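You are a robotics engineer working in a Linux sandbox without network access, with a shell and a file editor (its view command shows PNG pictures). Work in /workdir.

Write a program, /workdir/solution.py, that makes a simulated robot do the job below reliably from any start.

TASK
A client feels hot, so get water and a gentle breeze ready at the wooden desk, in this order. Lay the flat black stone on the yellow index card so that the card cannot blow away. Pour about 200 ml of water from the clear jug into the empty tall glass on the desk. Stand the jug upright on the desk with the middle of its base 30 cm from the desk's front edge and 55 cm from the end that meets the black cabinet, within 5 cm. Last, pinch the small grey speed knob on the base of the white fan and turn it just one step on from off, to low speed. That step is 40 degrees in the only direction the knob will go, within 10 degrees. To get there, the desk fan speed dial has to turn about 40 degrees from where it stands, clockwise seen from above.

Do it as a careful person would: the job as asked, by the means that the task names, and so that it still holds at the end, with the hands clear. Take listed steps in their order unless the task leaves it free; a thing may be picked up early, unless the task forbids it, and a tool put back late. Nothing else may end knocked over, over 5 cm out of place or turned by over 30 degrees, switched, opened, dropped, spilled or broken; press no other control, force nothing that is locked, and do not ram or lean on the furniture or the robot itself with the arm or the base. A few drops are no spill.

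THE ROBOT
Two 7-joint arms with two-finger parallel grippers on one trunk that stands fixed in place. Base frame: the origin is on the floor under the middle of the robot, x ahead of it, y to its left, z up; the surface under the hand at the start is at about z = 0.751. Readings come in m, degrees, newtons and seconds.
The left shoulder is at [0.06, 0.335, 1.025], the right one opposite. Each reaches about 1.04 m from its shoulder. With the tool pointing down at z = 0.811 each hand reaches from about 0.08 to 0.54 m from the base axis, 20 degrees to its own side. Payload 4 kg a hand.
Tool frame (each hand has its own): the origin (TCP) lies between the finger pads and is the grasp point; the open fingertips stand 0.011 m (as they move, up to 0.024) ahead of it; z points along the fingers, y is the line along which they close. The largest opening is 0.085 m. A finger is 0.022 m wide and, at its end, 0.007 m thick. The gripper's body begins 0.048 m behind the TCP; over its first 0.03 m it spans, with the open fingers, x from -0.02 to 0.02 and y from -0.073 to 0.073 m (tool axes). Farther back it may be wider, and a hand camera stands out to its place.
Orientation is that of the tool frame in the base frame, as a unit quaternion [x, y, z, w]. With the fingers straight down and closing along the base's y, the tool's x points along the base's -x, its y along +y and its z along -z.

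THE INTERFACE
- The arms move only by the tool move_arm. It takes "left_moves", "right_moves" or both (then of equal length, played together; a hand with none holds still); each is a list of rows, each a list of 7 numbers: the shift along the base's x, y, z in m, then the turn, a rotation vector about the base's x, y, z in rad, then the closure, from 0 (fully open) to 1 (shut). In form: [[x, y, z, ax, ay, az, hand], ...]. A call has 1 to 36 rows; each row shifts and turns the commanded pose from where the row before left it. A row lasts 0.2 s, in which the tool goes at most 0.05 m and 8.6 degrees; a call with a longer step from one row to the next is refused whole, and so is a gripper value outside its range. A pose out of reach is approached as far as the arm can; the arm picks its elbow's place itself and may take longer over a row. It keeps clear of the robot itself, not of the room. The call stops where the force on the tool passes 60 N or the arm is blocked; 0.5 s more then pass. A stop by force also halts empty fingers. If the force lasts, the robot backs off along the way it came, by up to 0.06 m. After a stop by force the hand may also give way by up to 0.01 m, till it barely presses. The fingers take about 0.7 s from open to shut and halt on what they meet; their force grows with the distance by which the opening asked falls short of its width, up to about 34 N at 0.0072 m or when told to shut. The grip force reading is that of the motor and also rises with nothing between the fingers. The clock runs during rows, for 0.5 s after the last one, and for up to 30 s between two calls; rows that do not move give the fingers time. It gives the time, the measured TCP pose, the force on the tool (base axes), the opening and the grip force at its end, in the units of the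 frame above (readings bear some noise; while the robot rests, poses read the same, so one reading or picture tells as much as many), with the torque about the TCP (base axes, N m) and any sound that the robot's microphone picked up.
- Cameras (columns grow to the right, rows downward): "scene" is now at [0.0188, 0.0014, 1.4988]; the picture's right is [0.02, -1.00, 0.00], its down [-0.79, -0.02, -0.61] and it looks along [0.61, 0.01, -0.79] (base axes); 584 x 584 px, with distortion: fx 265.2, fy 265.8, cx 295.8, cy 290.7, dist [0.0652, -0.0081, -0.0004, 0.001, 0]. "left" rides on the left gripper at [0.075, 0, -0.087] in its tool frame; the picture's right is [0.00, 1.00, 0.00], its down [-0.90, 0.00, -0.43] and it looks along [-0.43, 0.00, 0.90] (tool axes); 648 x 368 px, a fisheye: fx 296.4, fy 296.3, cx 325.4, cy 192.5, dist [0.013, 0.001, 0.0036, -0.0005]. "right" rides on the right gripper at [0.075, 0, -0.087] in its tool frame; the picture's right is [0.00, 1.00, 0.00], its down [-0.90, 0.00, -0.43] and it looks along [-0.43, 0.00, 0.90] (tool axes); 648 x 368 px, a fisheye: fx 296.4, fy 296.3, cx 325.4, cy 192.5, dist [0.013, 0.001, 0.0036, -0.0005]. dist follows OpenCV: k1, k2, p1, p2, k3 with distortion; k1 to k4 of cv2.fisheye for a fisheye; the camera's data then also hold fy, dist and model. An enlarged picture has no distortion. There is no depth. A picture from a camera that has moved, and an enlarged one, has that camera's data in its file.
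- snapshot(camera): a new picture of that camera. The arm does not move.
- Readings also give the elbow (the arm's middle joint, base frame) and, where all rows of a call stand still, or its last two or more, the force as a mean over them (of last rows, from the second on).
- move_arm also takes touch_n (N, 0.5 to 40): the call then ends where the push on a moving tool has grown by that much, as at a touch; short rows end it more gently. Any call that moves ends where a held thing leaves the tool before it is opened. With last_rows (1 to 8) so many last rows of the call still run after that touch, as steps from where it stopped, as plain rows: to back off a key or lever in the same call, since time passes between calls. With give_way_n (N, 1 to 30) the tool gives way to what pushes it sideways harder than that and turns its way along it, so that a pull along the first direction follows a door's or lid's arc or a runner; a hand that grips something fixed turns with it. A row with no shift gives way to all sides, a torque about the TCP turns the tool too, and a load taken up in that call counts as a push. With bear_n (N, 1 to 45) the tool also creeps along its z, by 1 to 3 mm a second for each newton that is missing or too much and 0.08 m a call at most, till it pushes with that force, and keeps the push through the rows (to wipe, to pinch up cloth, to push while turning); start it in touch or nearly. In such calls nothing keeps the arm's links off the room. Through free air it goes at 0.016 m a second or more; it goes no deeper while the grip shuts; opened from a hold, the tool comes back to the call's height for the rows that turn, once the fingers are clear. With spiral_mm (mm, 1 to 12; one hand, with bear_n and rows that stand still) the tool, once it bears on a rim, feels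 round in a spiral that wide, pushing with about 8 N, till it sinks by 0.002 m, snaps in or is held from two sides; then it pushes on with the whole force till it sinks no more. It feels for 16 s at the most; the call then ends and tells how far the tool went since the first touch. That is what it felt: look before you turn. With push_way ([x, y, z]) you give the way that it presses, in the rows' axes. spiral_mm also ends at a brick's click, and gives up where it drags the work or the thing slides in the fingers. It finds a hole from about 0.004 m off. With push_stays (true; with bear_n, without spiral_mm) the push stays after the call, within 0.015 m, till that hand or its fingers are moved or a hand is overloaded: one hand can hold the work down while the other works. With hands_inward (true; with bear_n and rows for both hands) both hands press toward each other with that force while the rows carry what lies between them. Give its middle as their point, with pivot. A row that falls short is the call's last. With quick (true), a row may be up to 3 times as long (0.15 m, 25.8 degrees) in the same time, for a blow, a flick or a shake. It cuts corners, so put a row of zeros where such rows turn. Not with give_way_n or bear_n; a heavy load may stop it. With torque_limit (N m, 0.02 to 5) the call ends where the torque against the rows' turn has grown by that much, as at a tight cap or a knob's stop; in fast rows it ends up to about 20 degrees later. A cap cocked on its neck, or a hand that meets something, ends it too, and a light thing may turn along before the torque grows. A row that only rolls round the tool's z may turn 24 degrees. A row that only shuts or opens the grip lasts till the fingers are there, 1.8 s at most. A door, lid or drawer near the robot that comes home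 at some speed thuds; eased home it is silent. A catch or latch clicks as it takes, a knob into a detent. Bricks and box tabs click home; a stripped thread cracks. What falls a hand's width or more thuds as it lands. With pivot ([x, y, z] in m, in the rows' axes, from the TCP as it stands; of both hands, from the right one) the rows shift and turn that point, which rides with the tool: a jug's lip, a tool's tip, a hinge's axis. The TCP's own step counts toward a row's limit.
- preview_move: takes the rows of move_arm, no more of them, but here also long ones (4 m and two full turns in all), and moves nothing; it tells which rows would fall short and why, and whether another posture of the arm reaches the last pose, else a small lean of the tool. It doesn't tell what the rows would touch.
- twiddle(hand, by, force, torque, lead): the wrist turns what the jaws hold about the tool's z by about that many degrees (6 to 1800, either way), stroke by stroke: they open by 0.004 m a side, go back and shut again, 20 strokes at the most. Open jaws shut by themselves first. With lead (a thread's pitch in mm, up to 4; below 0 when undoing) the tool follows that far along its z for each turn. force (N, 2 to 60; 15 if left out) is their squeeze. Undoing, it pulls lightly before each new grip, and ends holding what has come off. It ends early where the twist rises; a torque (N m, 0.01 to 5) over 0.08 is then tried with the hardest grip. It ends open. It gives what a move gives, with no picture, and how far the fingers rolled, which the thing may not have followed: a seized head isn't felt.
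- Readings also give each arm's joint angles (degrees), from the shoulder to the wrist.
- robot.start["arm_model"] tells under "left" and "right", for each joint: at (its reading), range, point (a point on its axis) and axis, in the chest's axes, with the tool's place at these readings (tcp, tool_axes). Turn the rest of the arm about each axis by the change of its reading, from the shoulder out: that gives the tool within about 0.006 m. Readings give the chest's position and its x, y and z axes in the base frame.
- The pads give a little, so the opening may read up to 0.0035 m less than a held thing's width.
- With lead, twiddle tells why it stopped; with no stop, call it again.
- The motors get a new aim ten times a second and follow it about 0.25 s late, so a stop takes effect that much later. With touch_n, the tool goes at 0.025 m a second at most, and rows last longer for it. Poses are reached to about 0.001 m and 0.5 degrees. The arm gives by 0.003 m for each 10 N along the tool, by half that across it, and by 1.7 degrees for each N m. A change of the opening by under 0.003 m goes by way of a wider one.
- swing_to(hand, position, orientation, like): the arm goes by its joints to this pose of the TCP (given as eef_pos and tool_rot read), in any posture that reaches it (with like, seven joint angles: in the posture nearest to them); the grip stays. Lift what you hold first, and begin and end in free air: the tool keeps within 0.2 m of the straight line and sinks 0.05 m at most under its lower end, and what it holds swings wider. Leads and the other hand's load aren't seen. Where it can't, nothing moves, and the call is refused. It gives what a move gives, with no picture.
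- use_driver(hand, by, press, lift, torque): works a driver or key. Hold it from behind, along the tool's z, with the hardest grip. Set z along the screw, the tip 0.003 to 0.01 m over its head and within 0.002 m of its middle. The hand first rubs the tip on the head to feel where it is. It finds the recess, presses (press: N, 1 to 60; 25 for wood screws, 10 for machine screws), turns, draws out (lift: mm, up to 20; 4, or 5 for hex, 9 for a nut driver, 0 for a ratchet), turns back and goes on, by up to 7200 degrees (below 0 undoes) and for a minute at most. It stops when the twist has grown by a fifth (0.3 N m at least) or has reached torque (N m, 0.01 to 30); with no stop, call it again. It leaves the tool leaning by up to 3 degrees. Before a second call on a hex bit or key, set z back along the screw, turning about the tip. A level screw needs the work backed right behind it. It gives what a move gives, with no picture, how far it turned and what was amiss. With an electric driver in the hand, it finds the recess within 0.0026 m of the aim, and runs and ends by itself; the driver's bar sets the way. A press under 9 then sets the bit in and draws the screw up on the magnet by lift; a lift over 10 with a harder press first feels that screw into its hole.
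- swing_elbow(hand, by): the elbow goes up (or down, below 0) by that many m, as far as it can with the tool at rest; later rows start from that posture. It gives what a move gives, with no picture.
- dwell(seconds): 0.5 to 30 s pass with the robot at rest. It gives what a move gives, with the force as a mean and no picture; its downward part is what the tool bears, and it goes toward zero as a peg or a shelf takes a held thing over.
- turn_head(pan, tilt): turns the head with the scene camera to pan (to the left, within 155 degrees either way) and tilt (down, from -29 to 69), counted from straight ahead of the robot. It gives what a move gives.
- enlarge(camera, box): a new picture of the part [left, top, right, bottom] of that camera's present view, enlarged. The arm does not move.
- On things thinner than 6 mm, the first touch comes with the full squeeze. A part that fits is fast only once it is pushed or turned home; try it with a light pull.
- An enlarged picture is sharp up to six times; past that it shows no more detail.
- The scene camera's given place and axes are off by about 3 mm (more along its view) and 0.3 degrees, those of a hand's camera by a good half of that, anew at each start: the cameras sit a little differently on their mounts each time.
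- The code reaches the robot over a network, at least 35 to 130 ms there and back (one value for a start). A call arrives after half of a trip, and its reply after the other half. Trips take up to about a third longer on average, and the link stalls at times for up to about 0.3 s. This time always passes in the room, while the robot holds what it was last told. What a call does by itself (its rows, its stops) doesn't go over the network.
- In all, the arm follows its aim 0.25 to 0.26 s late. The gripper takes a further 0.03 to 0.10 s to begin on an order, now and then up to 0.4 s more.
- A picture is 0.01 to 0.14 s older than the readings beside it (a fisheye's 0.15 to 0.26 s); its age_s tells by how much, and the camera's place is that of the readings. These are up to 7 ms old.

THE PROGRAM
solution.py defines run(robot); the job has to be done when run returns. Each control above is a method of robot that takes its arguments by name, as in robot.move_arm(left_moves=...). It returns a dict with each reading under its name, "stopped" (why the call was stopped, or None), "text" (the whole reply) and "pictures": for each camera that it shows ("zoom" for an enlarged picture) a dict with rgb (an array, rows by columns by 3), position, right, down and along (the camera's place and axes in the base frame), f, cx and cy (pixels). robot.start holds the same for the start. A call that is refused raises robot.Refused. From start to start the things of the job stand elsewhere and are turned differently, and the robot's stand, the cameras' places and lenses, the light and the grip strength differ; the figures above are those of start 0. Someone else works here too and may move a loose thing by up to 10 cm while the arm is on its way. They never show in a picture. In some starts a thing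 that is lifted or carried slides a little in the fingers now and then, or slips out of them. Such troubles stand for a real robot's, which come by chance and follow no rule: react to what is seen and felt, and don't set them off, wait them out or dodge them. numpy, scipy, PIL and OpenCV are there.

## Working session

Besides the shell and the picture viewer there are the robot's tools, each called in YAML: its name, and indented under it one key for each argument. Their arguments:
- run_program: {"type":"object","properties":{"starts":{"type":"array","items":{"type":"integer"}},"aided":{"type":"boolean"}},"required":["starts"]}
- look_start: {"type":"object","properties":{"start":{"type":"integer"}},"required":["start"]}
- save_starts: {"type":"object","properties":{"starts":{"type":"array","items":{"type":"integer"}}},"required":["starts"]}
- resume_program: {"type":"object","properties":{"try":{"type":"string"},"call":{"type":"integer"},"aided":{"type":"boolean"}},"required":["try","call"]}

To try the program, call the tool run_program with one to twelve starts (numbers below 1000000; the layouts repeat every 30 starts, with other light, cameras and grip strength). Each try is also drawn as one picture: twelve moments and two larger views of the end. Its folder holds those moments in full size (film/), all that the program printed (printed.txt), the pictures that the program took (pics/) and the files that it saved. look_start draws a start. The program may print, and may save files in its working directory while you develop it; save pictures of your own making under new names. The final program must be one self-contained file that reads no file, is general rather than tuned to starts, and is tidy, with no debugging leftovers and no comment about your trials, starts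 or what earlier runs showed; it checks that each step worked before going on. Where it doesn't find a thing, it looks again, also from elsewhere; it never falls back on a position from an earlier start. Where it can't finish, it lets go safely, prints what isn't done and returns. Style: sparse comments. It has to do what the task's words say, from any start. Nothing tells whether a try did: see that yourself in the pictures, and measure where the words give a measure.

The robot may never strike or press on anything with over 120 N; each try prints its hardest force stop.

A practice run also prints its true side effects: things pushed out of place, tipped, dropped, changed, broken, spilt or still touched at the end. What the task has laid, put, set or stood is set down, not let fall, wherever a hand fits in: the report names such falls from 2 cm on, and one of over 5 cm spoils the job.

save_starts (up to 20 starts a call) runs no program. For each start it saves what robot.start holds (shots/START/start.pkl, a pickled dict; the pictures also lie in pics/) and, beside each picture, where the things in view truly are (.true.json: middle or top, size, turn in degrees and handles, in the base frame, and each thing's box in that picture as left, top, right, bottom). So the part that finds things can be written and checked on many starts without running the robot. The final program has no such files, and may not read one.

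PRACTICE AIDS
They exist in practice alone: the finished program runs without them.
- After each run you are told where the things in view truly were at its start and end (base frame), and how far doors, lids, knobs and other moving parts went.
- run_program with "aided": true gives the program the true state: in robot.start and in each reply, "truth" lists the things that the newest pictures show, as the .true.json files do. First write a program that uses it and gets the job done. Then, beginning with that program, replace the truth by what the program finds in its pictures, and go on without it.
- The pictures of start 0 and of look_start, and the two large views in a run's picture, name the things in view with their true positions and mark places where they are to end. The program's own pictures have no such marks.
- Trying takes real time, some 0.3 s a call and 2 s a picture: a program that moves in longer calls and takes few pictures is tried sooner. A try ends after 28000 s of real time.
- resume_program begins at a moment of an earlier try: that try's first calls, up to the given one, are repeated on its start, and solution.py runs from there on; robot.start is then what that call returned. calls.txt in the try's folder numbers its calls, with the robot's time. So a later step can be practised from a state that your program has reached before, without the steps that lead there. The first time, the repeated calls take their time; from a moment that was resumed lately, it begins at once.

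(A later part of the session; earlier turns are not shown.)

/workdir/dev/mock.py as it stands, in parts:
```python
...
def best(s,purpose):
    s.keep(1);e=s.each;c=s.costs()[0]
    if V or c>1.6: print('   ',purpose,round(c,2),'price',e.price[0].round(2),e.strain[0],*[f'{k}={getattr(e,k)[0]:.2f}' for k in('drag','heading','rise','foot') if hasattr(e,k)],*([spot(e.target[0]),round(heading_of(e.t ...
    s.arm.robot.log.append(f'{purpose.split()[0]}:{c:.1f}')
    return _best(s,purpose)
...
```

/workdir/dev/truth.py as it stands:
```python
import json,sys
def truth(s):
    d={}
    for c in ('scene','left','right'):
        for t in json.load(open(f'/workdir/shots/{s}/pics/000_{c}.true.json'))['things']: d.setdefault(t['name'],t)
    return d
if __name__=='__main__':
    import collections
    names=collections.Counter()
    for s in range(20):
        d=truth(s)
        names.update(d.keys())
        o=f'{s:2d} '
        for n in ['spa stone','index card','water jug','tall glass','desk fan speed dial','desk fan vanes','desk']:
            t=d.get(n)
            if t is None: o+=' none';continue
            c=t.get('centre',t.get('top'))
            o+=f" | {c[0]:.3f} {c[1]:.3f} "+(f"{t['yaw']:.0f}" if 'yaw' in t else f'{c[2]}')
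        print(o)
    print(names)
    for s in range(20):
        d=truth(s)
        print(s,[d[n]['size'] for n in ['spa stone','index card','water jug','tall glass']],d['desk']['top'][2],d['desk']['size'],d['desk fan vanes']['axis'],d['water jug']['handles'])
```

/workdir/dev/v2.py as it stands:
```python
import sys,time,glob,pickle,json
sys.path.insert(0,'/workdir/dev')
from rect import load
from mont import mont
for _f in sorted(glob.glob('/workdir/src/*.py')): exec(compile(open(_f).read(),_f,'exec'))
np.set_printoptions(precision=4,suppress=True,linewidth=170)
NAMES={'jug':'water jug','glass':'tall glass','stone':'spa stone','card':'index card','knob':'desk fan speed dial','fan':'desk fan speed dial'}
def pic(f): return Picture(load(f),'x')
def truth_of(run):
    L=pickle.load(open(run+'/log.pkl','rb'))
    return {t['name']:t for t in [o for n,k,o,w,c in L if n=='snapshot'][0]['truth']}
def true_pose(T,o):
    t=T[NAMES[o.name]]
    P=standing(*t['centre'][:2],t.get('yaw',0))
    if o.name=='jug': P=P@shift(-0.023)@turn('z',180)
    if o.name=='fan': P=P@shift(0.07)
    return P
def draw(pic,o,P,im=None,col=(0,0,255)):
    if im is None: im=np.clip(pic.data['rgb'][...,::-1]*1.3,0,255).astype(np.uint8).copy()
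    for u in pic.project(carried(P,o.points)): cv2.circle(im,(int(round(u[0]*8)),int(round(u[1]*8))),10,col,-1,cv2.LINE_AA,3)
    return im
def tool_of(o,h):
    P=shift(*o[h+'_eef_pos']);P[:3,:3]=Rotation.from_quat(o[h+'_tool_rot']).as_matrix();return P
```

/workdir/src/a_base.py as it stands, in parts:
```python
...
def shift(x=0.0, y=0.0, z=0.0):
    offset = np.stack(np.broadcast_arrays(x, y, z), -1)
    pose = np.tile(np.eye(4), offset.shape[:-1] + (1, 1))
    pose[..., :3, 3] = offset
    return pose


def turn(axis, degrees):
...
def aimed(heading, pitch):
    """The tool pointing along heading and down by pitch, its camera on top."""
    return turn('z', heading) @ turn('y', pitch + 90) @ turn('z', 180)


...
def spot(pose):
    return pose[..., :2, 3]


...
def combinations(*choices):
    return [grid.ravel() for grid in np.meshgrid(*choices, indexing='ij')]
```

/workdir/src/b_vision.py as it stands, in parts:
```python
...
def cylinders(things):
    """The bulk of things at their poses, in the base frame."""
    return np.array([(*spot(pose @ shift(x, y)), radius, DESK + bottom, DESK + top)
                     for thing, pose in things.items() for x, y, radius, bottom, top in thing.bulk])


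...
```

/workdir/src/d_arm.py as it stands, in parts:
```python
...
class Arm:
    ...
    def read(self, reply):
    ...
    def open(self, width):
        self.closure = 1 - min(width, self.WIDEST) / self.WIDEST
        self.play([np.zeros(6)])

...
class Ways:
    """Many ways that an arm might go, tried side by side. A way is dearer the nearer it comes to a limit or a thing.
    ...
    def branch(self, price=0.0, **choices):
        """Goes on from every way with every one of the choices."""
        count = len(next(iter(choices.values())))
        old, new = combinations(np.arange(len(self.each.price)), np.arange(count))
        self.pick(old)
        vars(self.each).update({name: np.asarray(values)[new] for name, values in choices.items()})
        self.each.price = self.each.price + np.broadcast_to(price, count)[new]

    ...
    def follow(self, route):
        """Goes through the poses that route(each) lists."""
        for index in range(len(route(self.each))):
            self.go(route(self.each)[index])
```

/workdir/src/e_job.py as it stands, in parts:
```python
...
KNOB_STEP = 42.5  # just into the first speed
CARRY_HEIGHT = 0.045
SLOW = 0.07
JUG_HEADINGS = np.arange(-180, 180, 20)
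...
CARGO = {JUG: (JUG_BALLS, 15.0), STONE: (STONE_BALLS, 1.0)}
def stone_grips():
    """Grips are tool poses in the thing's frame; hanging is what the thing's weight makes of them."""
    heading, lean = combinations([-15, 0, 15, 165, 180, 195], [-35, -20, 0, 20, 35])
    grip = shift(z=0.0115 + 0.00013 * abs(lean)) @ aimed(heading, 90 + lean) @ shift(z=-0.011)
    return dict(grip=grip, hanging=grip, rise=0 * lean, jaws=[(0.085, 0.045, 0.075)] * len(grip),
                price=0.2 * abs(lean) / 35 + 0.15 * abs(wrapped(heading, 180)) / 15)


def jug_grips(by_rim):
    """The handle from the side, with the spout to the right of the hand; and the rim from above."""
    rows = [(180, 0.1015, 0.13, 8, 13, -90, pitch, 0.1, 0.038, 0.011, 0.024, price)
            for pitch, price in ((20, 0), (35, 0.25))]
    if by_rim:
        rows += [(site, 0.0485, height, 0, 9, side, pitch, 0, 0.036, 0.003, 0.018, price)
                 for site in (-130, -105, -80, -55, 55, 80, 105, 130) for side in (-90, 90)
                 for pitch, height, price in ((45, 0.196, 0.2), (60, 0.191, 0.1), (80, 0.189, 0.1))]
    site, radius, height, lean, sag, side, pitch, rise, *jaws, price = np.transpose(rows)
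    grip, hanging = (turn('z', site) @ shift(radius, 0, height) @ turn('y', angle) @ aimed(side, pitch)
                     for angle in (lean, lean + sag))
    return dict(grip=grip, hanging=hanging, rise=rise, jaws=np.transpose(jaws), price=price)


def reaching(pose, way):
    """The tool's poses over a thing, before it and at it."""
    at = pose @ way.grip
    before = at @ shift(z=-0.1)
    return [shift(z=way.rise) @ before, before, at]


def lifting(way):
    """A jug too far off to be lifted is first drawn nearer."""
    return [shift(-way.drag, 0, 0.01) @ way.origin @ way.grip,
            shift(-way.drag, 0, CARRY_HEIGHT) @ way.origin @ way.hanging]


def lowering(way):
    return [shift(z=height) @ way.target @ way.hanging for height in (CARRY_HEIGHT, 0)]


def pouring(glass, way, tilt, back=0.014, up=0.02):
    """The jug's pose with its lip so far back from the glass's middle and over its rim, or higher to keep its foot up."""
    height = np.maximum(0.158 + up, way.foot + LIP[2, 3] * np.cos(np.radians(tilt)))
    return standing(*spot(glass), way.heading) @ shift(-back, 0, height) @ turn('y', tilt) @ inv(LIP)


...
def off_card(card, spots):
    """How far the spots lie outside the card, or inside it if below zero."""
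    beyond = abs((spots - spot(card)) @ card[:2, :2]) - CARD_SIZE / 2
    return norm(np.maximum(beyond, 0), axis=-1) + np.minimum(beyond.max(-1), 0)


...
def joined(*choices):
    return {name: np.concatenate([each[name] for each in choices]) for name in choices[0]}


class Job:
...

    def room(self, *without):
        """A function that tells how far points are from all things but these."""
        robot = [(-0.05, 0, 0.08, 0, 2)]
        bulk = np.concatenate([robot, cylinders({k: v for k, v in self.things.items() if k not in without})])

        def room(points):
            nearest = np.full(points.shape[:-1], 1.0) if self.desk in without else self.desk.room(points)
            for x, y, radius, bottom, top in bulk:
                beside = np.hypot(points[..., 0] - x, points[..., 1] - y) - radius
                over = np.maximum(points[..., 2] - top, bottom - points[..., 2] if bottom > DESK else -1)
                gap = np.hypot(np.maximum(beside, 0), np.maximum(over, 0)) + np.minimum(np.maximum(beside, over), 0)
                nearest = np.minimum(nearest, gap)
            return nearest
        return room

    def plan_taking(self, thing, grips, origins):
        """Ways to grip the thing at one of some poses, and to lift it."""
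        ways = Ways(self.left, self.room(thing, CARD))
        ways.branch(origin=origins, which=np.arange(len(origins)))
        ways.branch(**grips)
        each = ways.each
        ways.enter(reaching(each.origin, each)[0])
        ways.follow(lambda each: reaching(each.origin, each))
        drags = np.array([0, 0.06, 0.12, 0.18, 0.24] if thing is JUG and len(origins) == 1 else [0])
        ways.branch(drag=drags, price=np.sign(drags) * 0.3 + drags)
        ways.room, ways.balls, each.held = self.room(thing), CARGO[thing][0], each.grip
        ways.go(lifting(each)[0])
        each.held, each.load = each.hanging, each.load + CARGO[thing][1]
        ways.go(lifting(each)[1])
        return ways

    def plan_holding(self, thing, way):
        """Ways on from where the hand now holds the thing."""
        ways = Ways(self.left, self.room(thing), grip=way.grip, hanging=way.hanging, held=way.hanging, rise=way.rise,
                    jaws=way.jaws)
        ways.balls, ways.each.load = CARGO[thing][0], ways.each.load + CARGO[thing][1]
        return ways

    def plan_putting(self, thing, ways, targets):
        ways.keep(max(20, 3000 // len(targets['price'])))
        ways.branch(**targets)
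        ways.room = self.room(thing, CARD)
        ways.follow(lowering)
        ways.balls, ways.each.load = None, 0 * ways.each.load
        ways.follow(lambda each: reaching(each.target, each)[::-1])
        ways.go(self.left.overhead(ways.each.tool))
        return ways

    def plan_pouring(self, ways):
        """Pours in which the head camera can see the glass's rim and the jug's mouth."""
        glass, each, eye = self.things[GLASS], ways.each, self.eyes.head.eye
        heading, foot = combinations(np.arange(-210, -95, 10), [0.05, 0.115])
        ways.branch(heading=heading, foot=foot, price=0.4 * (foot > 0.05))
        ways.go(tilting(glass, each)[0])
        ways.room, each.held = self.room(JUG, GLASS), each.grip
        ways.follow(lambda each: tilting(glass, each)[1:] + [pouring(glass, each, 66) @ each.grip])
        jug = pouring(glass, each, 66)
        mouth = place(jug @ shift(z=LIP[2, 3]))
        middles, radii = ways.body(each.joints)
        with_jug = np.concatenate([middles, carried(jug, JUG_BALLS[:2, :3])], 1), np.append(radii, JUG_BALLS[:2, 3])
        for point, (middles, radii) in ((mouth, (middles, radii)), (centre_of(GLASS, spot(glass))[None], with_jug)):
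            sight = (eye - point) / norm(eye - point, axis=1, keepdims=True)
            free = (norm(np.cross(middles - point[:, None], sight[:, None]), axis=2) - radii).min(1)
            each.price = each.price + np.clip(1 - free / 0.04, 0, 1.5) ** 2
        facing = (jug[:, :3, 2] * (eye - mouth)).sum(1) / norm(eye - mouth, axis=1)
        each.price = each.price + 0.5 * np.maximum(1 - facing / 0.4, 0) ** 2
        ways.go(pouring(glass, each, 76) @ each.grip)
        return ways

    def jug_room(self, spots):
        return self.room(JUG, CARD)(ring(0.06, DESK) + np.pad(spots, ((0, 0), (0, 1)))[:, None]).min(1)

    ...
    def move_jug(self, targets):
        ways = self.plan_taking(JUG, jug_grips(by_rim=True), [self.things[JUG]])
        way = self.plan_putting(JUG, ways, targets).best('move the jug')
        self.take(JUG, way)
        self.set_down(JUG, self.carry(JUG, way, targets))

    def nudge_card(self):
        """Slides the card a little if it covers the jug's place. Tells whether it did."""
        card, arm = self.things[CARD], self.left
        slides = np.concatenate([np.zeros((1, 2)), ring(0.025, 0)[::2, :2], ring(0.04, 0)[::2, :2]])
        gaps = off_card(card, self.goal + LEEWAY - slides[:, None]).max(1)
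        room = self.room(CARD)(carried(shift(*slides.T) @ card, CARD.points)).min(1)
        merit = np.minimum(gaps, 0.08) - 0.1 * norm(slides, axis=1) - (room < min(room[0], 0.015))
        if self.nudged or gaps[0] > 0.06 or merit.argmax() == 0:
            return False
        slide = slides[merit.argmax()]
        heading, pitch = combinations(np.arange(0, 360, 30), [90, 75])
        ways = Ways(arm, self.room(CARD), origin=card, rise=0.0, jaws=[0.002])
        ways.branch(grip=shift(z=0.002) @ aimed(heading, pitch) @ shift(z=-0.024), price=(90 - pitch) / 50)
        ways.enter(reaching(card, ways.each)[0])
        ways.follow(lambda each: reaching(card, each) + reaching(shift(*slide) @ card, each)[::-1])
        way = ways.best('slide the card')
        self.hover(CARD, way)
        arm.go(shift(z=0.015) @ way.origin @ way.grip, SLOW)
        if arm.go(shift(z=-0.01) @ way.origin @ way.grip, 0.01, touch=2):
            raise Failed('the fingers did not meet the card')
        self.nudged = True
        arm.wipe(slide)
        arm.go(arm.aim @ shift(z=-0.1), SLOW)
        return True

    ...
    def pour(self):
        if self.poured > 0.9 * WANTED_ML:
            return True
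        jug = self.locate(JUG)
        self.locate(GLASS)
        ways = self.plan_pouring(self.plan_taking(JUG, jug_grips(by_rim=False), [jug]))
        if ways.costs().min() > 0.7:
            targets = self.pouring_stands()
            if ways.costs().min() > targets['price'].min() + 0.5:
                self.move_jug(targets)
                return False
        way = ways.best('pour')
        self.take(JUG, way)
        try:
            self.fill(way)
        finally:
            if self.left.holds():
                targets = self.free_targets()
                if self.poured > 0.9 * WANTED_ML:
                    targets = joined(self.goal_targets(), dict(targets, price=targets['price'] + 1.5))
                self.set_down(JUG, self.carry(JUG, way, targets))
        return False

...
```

```bash
cd /workdir && python - <<'EOF'
p='src/e_job.py';s=open(p).read()
def rep(a,b,n=1):
    global s
    assert s.count(a)>=1,a
    s=s.replace(a,b)
rep("CARRY_HEIGHT = 0.045\n","")
rep("rise=0 * lean, jaws=[(0.085, 0.045, 0.075)] * len(grip),\n                price=","rise=0 * lean, height=0.04 + 0 * lean,\n                jaws=[(0.085, 0.045, 0.075)] * len(grip), price=")
a=s.index("def jug_grips");b=s.index("def reaching(")
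s=s[:a]+'''def handle_grips():
    """From the side, with the spout to the right of the hand. The jug is carried low, or higher over other things."""
    pitch, height = combinations([20, 35], [0.045, 0.115])
    grip, hanging = (turn('z', 180) @ shift(0.1015, 0, 0.13) @ turn('y', lean) @ aimed(-90, pitch) for lean in (8, 21))
    return dict(grip=grip, hanging=hanging, rise=0.1 + 0 * pitch, height=height,
                jaws=[(0.038, 0.011, 0.024)] * len(grip), price=0.4 * (pitch > 20) + 0.4 * (height > 0.05))


def rim_grips():
    site, side, pitch = combinations([-130, -105, -80, -55, 55, 80, 105, 130], [-90, 90], [45, 60, 80])
    rim = turn('z', site) @ shift(0.0485, 0, np.where(pitch < 50, 0.196, 0.19))
    return dict(grip=rim @ aimed(side, pitch), hanging=rim @ turn('y', 9) @ aimed(side, pitch), rise=0 * pitch,
                height=0.045 + 0 * pitch, jaws=[(0.036, 0.003, 0.018)] * len(rim), price=0.1 + 0.1 * (pitch < 50))


'''+s[b:]
rep("""    return [shift(-way.drag, 0, 0.01) @ way.origin @ way.grip,
            shift(-way.drag, 0, CARRY_HEIGHT) @ way.origin @ way.hanging]""","""    drawn = way.drag @ way.origin
    return [shift(z=0.01) @ drawn @ way.grip, shift(z=way.height) @ drawn @ way.hanging]""")
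rep("for height in (CARRY_HEIGHT, 0)]","for height in (way.height, 0)]")
rep("way.foot + LIP","way.height + LIP")
rep("""        heading, foot = combinations(np.arange(-210, -95, 10), [0.05, 0.115])
        ways.branch(heading=heading, foot=foot, price=0.4 * (foot > 0.05))
""","""        ways.branch(heading=np.arange(-210, -95, 10))
""")
rep("""        drags = np.array([0, 0.06, 0.12, 0.18, 0.24] if thing is JUG and len(origins) == 1 else [0])
        ways.branch(drag=drags, price=np.sign(drags) * 0.3 + drags)
        ways.room, ways.balls, each.held = self.room(thing), CARGO[thing][0], each.grip
""","""        ways.branch(**(self.drags() if may_drag else dict(drag=[shift()])))
        ways.balls, each.held = CARGO[thing][0], each.grip
""")
rep("def plan_taking(self, thing, grips, origins):","def plan_taking(self, thing, grips, origins, may_drag=False):")
rep("""    def plan_holding(""","""    def drags(self):
        \"\"\"The shifts by which the jug may be drawn over the desk; those across the card are dear.\"\"\"
        far = np.maximum(norm(spot(self.things[JUG]) - self.left.chain.points[1, :2]) - np.array([0.77, 0.73, 0.69, 0.64]), 0)
        length, heading = combinations(np.unique(far[far > 0]), np.radians([140, 160, 180, 200, 220]))
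        slides = np.concatenate([np.zeros((1, 2)), (length * [np.cos(heading), np.sin(heading)]).T])
        gap = off_card(self.things[CARD], spot(self.things[JUG]) + np.linspace(0, slides, 8)).min(0)
        length = norm(slides, axis=1)
        return dict(drag=shift(*slides.T), price=(length > 0) * (0.2 + length + 20 * np.maximum(0.07 - gap, 0)))

    def plan_holding(""")
rep("""        ways = Ways(self.left, self.room(thing), grip=way.grip, hanging=way.hanging, held=way.hanging, rise=way.rise,
                    jaws=way.jaws)""","""        ways = Ways(self.left, self.room(thing, CARD), grip=way.grip, hanging=way.hanging, held=way.hanging,
                    rise=way.rise, height=way.height, jaws=way.jaws)""")
rep("""        ways.room = self.room(thing, CARD)
        ways.follow(lowering)""","""        ways.follow(lowering)""")
rep("ways.room, each.held = self.room(JUG, GLASS), each.grip","ways.room, each.held = self.room(JUG, GLASS, CARD), each.grip")
rep("self.plan_taking(JUG, jug_grips(by_rim=True), [self.things[JUG]])","self.plan_taking(JUG, joined(handle_grips(), rim_grips()), [self.things[JUG]], may_drag=True)")
rep("self.plan_taking(JUG, jug_grips(by_rim=False), [jug])","self.plan_taking(JUG, handle_grips(), [jug], may_drag=True)")
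rep("jug_grips(by_rim=False)","handle_grips()")
rep("""    def room(self, *without):
        \"\"\"A function that tells how far points are from all things but these.\"\"\"""","""    def room(self, *without):
        \"\"\"A function that tells how far points are from all things but these.\"\"\"""")
s=s.replace(", CARD))","))").replace("self.room(thing, CARD)","self.room(thing)").replace("self.room(JUG, CARD)","self.room(JUG)").replace("self.room(JUG, GLASS, CARD)","self.room(JUG, GLASS)").replace("self.room(CARD)","self.room()")
rep("cylinders({k: v for k, v in self.things.items() if k not in without})","cylinders({k: v for k, v in self.things.items() if k not in (CARD, *without)})")
rep("for thing in (JUG, GLASS, STONE))","for thing in (JUG, GLASS, STONE, CARD))") if "for thing in (JUG, GLASS, STONE))" in s else None
open(p,'w').write(s)
p='dev/mock.py';s=open(p).read()
s=s.replace("('drag','heading','rise','foot') if hasattr(e,k)],","('heading','rise','height') if hasattr(e,k)],*([spot(e.drag[0])] if hasattr(e,'drag') else []),")
open(p,'w').write(s)
EOF
grep -n "CARD" src/e_job.py | head -40; cd dev && (python mock.py 1 4 6 7 11 > /tmp/m0.txt 2>&1 & python mock.py 12 14 18 15 16 > /tmp/m1.txt 2>&1; wait); cat /tmp/m0.txt /tmp/m1.txt | grep -v -e '^All done' -e '^Poured' | awk '!s[$0]++' | cut -c1-210
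```

```text
69:    beyond = abs((spots - spot(card)) @ card[:2, :2]) - CARD_SIZE / 2
139:        loose = {thing: self.locate(thing) for thing in (JUG, GLASS, STONE, CARD)}
150:        bulk = np.concatenate([robot, cylinders({k: v for k, v in self.things.items() if k not in (CARD, *without)})])
182:        gap = off_card(self.things[CARD], spot(self.things[JUG]) + np.linspace(0, slides, 8)).min(0)
228:        room = np.minimum(self.jug_room(spots), off_card(self.things[CARD], spots) - 0.05)
239:                  + HOPELESS * (room < 0.002) + np.maximum(1 - off_card(self.things[CARD], spots) / 0.066, 0))
246:        stones = self.things[CARD] @ shift(offset) @ turn('z', heading)
303:        card, arm = self.things[CARD], self.left
306:        room = self.room()(carried(shift(*slides.T) @ card, CARD.points)).min(1)
317:        self.hover(CARD, way)
329:        stone, card = self.locate(STONE), self.locate(CARD)
338:            way, card = self.carry(STONE, way, self.card_targets()), self.things[CARD]
339:            if self.stayed(CARD, self.eyes.snapshot('left'), 0.03):
341:        way.target = shift(*(spot(self.things[CARD]) - spot(card))) @ way.target
455:        ways = Ways(arm, self.room(self.desk, FAN, CARD), rise=0.0)
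1 stone[0.39 0.17]93 card[0.58 0.23]66 jug[0.95 0.09]-8 glass[ 0.43 -0.09]-45
   lay:0.3 set:0.2 move:1.3 set:0.4 pour:0.3 pour:0.2 set:0.2 reach:0.2 | ml 190 goal 0.005 card 0.075 worst 0.000 sim 286 cpu 57
4 stone[0.34 0.25]-172 card[ 0.57 -0.02]-82 jug[0.91 0.07]161 glass[ 0.4  -0.33]-117
    move the jug 2.05 price 1.54 [0.   0.   0.   0.41 0.   0.   0.   0.58] rise=0.00 height=0.04 [-0.19  0.  ] [0.6  0.18] -140 q [ 78.  56.  86.  68. -16.  79. -65.]
   slide:0.2 lay:0.4 set:0.2 move:2.0 set:1.1 pour:0.8 pour:0.2 set:0.2 reach:0.2 | ml 190 goal 0.007 card 0.061 worst 0.000 sim 328 cpu 73
6 stone[ 0.37 -0.03]146 card[0.6  0.01]-95 jug[0.92 0.06]-172 glass[ 0.3  -0.19]-74
   slide:0.2 lay:0.3 set:0.2 move:1.2 set:0.4 pour:0.3 pour:0.1 set:0.0 reach:0.2 | ml 190 goal 0.007 card 0.059 worst 0.000 sim 322 cpu 56
7 stone[ 0.46 -0.02]151 card[0.51 0.21]169 jug[0.71 0.07]85 glass[ 0.33 -0.29]179
   lay:0.3 set:0.2 move:1.3 set:1.1 pour:0.8 pour:0.3 set:0.1 reach:0.2 | ml 190 goal 0.005 card 0.122 worst 0.000 sim 283 cpu 90
11 stone[0.37 0.34]147 card[0.61 0.17]-178 jug[0.95 0.08]165 glass[ 0.43 -0.18]12
   lay:0.3 set:0.2 move:1.5 set:0.5 pour:0.3 pour:0.1 set:0.0 reach:0.2 | ml 190 goal 0.005 card 0.079 worst 0.000 sim 284 cpu 69
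12 stone[0.35 0.35]-94 card[0.63 0.21]-48 jug[0.6 0. ]-42 glass[ 0.38 -0.37]74
    move the jug 1.68 price 1.48 [ 0.    0.02  0.    0.45  0.    0.    0.   -0.  ] rise=0.00 height=0.04 [0. 0.] [0.6  0.05] -140 q [-19.  43. -62.  64.   7.  95.  95.]
   lay:0.3 set:0.2 move:1.7 set:1.6 pour:1.3 pour:0.8 set:0.4 reach:0.2 | ml 190 goal 0.005 card 0.168 worst 0.000 sim 295 cpu 81
14 stone[0.35 0.2 ]71 card[0.64 0.09]-10 jug[0.9  0.02]-75 glass[ 0.37 -0.32]-132
   lay:0.3 set:0.2 move:1.5 set:0.7 pour:0.5 pour:0.4 set:0.1 reach:0.2 | ml 190 goal 0.005 card 0.066 worst 0.000 sim 282 cpu 58
18 stone[ 0.34 -0.01]125 card[0.66 0.08]-119 jug[0.86 0.06]26 glass[ 0.47 -0.24]-173
    move the jug 1.79 price 1.36 [0.   0.12 0.   0.46 0.   0.34 0.   0.31] rise=0.00 height=0.04 [-0.09  0.08] [0.47 0.17] -140 q [ -32.   69. -102.   64.   29.  103.   75.]
   lay:0.3 set:0.2 move:1.8 set:0.8 pour:0.5 pour:0.4 set:0.2 reach:0.3 | ml 190 goal 0.018 card 0.060 worst 0.000 sim 294 cpu 54
15 stone[0.3  0.27]-32 card[0.69 0.18]44 jug[ 0.69 -0.01]-171 glass[ 0.42 -0.31]-28
   lay:0.4 set:0.2 move:0.9 set:0.7 pour:0.5 pour:0.5 set:0.1 reach:0.2 | ml 190 goal 0.005 card 0.159 worst 0.000 sim 284 cpu 56
16 stone[0.24 0.11]-5 card[0.66 0.19]105 jug[0.86 0.04]8 glass[ 0.28 -0.21]-94
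   lay:0.4 set:0.2 move:1.2 set:0.5 pour:0.3 pour:0.3 set:0.2 reach:0.2 | ml 190 goal 0.005 card 0.155 worst 0.000 sim 295 cpu 68
```

```bash
cd /workdir; ls; wc -l src/*; cat src/a_base.py src/b_vision.py
```

```text
dev
pics
runs
shots
solution.py
src
start0
   81 src/a_base.py
  190 src/b_vision.py
   68 src/c_desk.py
  237 src/d_arm.py
  502 src/e_job.py
 1078 total
"""Weights the card with the stone, pours a glass of water, stands the jug in its place and sets the fan to low."""
from contextlib import suppress
from dataclasses import dataclass
from types import SimpleNamespace

import cv2
import numpy as np
from numpy.linalg import inv, norm
from scipy import ndimage, stats
from scipy.spatial.transform import Rotation

DESK = 0.751
RNG = np.random.default_rng(0)


class Failed(Exception):
    """A step could not be done."""


# Poses are 4 x 4 matrices, or stacks of them. Angles are in degrees.

def shift(x=0.0, y=0.0, z=0.0):
    offset = np.stack(np.broadcast_arrays(x, y, z), -1)
    pose = np.tile(np.eye(4), offset.shape[:-1] + (1, 1))
    pose[..., :3, 3] = offset
    return pose


def turn(axis, degrees):
    i, j = {'x': (1, 2), 'y': (2, 0), 'z': (0, 1)}[axis]
    angle = np.radians(degrees)
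    pose = shift(np.zeros_like(angle))
    pose[..., i, i] = pose[..., j, j] = np.cos(angle)
    pose[..., j, i], pose[..., i, j] = np.sin(angle), -np.sin(angle)
    return pose


def standing(x, y, heading=0.0):
    return shift(x, y, DESK) @ turn('z', heading)


def aimed(heading, pitch):
    """The tool pointing along heading and down by pitch, its camera on top."""
    return turn('z', heading) @ turn('y', pitch + 90) @ turn('z', 180)


def place(pose):
    return pose[..., :3, 3]


def spot(pose):
    return pose[..., :2, 3]


def heading_of(pose):
    return np.degrees(np.arctan2(pose[..., 1, 0], pose[..., 0, 0]))


def wrapped(degrees, period=360):
    return (degrees + period / 2) % period - period / 2


def carried(pose, points):
    return points @ np.swapaxes(pose[..., :3, :3], -1, -2) + place(pose)[..., None, :]


def twist(start, end):
    """The shift and the rotation vector that lead from one pose to another."""
    spin = Rotation.from_matrix(end[..., :3, :3] @ np.swapaxes(start[..., :3, :3], -1, -2)).as_rotvec()
    return np.concatenate([place(end) - place(start), spin], -1)


def twisted(pose, by):
    moved = np.array(np.broadcast_to(pose, by.shape[:-1] + (4, 4)))
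    moved[..., :3, :3] = Rotation.from_rotvec(by[..., 3:]).as_matrix() @ moved[..., :3, :3]
    moved[..., :3, 3] += by[..., :3]
    return moved


def combinations(*choices):
    return [grid.ravel() for grid in np.meshgrid(*choices, indexing='ij')]


# Seeing

@dataclass(eq=False)
class Thing:
    """A thing's outline (a dark line, or an edge with the lower shade inside) and its bulk as upright cylinders."""
    name: str
    points: np.ndarray
    shade: tuple
    contrast: float
    width: float
    enough: float
    line: bool = False
    period: float = 360
    farthest: float = 1.1
    bulk: tuple = ()  # x, y, radius, bottom, top


AROUND = np.linspace(-np.pi, np.pi, 48, endpoint=False)


def ring(radius, height, squash=1.0):
    return np.stack(np.broadcast_arrays(radius * np.cos(AROUND), squash * radius * np.sin(AROUND), height), -1)


def oblong(length, width, height):
    corners = np.array([(-1, -1), (1, -1), (1, 1), (-1, 1), (-1, -1)]) * (length / 2, width / 2)
    sides = np.concatenate([np.linspace(a, b, 10)[1:-1] for a, b in zip(corners, corners[1:])])
    return np.column_stack([sides, np.full(len(sides), height)])


GREY = np.array([0.3, 0.5, 0.2])
CARD_SIZE = np.array([0.127, 0.076])
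JUG = Thing('jug', ring(0.0488 + 0.0131 * np.exp(-(AROUND / 0.346) ** 2), 0.209), GREY, 0.35, 0.003, 0.42, line=True,
            bulk=((0, 0, 0.062, 0, 0.21), (-0.085, 0, 0.028, 0.04, 0.19)))
GLASS = Thing('glass', ring(0.0332, 0.157), GREY, 0.35, 0.003, 0.42, line=True, period=0,
              bulk=((0, 0, 0.036, 0, 0.158),))
STONE = Thing('stone', ring(0.0375, 0.011, 0.755), (2, 0, -1), 0.9, 0.006, 0.62, period=180, farthest=0.82,
              bulk=((-0.009, 0, 0.029, 0, 0.024), (0.009, 0, 0.029, 0, 0.024)))
CARD = Thing('card', oblong(*CARD_SIZE, 0.002), (-0.5, -0.5, 1), 0.8, 0.005, 0.4, period=180,
             bulk=((-0.03, 0, 0.048, 0, 0.002), (0.03, 0, 0.048, 0, 0.002)))
FAN = Thing('fan', ring(0.108, 0.006), (1, 0, -1), 0.25, 0.006, 0.5, period=0,
            bulk=tuple((-0.02, y, 0.06, 0.12, 0.41) for y in (-0.085, 0, 0.085)))
KNOB = Thing('knob', ring(0.0152, np.where(np.cos(AROUND) < 0, 0.036, 0.05)), GREY, 0.4, 0.002, 0.45, period=0)
MARK = Thing('mark', oblong(0.0075, 0.0022, 0.061), -GREY, 0.4, 0.0006, 0.45, period=180)
LIP = shift(0.062, 0, 0.209)


def cylinders(things):
    """The bulk of things at their poses, in the base frame."""
    return np.array([(*spot(pose @ shift(x, y)), radius, DESK + bottom, DESK + top)
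                     for thing, pose in things.items() for x, y, radius, bottom, top in thing.bulk])


class Picture:
    def __init__(self, data, camera):
        self.data, self.camera = data, camera
        self.eye = np.array(data['position'], float)
        self.axes = np.array([data['right'], data['down'], data['along']], np.float32)
        self.light = np.log(data['rgb'].astype(np.float32) + 6)

    def project(self, points):
        data = self.data
        x, y, z = np.moveaxis((points - self.eye).astype(np.float32) @ self.axes.T, -1, 0)
        k = [float(value) for value in data.get('dist', ())]
        if data.get('model') == 'fisheye':
            radius = np.hypot(x, y) + 1e-9
            angle = np.arctan2(radius, z)
            scale = angle * np.polyval(k[::-1] + [1], angle ** 2) / radius
        else:
            scale = 1 / np.maximum(z, 1e-3)
            if k:
                scale *= np.polyval([k[4], k[1], k[0], 1], np.minimum((x * x + y * y) * scale ** 2, 4))
        pixels = [data['f'] * x * scale + data['cx'], data.get('fy', data['f']) * y * scale + data['cy']]
        return np.stack(pixels, -1).astype(np.float32)

    def pixels_across(self, length, near):
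        return length * self.data['f'] / max(0.1, norm(near - self.eye))

    def scorer(self, thing, near):
        """A function that tells, from 0 to 1, how much of the thing's outline shows at each of some poses."""
        reach = max(1.3, self.pixels_across(thing.width, near))
        image = cv2.GaussianBlur(self.light @ np.float32(thing.shade), (0, 0), 0.35 * reach)

        def score(poses):
            pixels = self.project(carried(poses, thing.points))
            along = np.roll(pixels, -1, 1) - np.roll(pixels, 1, 1)
            out = along[..., ::-1] * np.float32([-reach, reach]) / (np.hypot(along[..., :1], along[..., 1:]) + 1e-6)
            inner, outer = sample(image, pixels - out), sample(image, pixels + out)
            contrast = np.minimum(inner, outer) - sample(image, pixels) if thing.line else outer - inner
            return np.tanh(np.fmax(contrast, 0) / thing.contrast).mean(1)
        return score

    def matches(self, thing, near, reach, count=1):
        """The thing's likeliest poses on the desk within reach of a spot, as (score, pose)."""
        score = self.scorer(thing, centre_of(thing, near))
        pitch = thing.width * (0.8 if thing.line else 1.2)
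        x, y = (np.arange(low, high, pitch) for low, high in zip(near - reach, near + reach))
        grid = np.column_stack(combinations(x, y, np.arange(0, 180, 15) if thing.period == 180 else [0]))
        scores = np.concatenate([score(standing(*part.T)) for part in np.array_split(grid, len(grid) // 5000 + 1)])
        found = []
        for _ in range(count):
            seed = grid[scores.argmax()]
            scores[norm(grid[:, :2] - seed[:2], axis=1) < 0.04] = 0
            step = np.array([pitch, pitch, 10 if thing.period else 0])
            trials = seed + RNG.uniform(-1, 1, (3000, 3)) * (1.5 * pitch, 1.5 * pitch, thing.period / 2)
            best, top = climb(lambda values: score(standing(*values.T)), trials, step / 2)
            found.append((top, standing(*best)))
        return sorted(found, key=lambda each: -each[0])

    def find(self, thing, near, reach, hidden=0.0):
        """The thing's pose, or None. So large a share of its outline may be hidden."""
        score, pose = self.matches(thing, near, reach, 2 if reach > 0.05 else 1)[0]
        return pose if score > thing.enough * (1 - hidden) else None

    def find_held_jug(self, expected, tool):
        """The jug's pose in the fingers, where it may have swung a lot and slid a little, or None."""
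        mouth = expected @ shift(z=LIP[2, 3])
        score = self.scorer(JUG, place(mouth))
        spread = np.array([0.012, 0.012, 0.012, 0.08, 0.08, 0.08])

        def fit(changes):
            moves = twisted(mouth, changes) @ inv(mouth)
            slide = norm(place(moves @ tool) - place(tool), axis=1)
            return score(moves @ expected) - (slide / 0.045) ** 2 - (norm(changes[:, 3:], axis=1) / 0.9) ** 2

        best, top = climb(fit, spread * RNG.normal(size=(12000, 6)), spread / 3, 20)
        return twisted(mouth, best) @ inv(mouth) @ expected if top > 0.3 else None


def sample(image, pixels):
    return cv2.remap(image, pixels, None, cv2.INTER_LINEAR, borderValue=(np.nan,) * 4)


def centre_of(thing, near):
    return np.array([*near, DESK + thing.points[:, 2].mean()])


def climb(score, trials, step, rounds=14):
    """The best of the trials, bettered by ever smaller random steps, and its score."""
    for _ in range(rounds):
        best = trials[np.argsort(-score(trials))[:20]]
        trials = np.concatenate([best, np.repeat(best, 15, 0) + step * RNG.normal(size=(300, len(step)))])
        step = step * 0.02 ** (1 / rounds)
    scores = score(trials)
    return trials[scores.argmax()], scores.max()


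class Eyes:
    def __init__(self, robot):
        self.robot, self.pan, self.head = robot, None, None

    def face(self, pan):
        if pan != self.pan:
            self.robot.turn_head(pan=pan, tilt=52)
            self.pan, self.head = pan, self.snapshot('scene')
        return self.head

    def snapshot(self, camera):
        return Picture(self.robot.snapshot(camera=camera)['pictures'][camera], camera)

    def enlarged(self, view, middle, half):
        size = np.array(view.light.shape[1::-1])
        half = np.clip(half, 20, size.min() / 2)
        middle = np.clip(middle, half, size - half)
        box = [int(edge) for edge in (*(middle - half), *(middle + half))]
        return Picture(self.robot.enlarge(camera=view.camera, box=box)['pictures']['zoom'], view.camera)

    def overview(self):
        data = self.head.data
        return self.enlarged(self.head, (data['cx'], data['cy']), 0.78 * data['f'])

    def close_up(self, point, radius, view=None):
        view = view or self.head
        return self.enlarged(view, view.project(point), view.pixels_across(radius, point))

    def glance(self, thing, near, reach, view=None):
        radius = reach + norm(thing.points[:, :2], axis=1).max() + 0.02
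        return self.close_up(centre_of(thing, near), radius, view).find(thing, near, reach)

    def search(self, thing, view):
        """Looks all over the desk, and then closely at the likeliest places."""
        picture = self.overview() if view is self.head else view
        middle, reach = np.array([(0.16 + thing.farthest) / 2, 0]), np.array([(thing.farthest - 0.16) / 2, 0.52])
        for _, guess in picture.matches(thing, middle, reach, 5):
            pose = self.glance(thing, spot(guess), 0.04, view)
            if pose is not None:
                return pose
        return None
```

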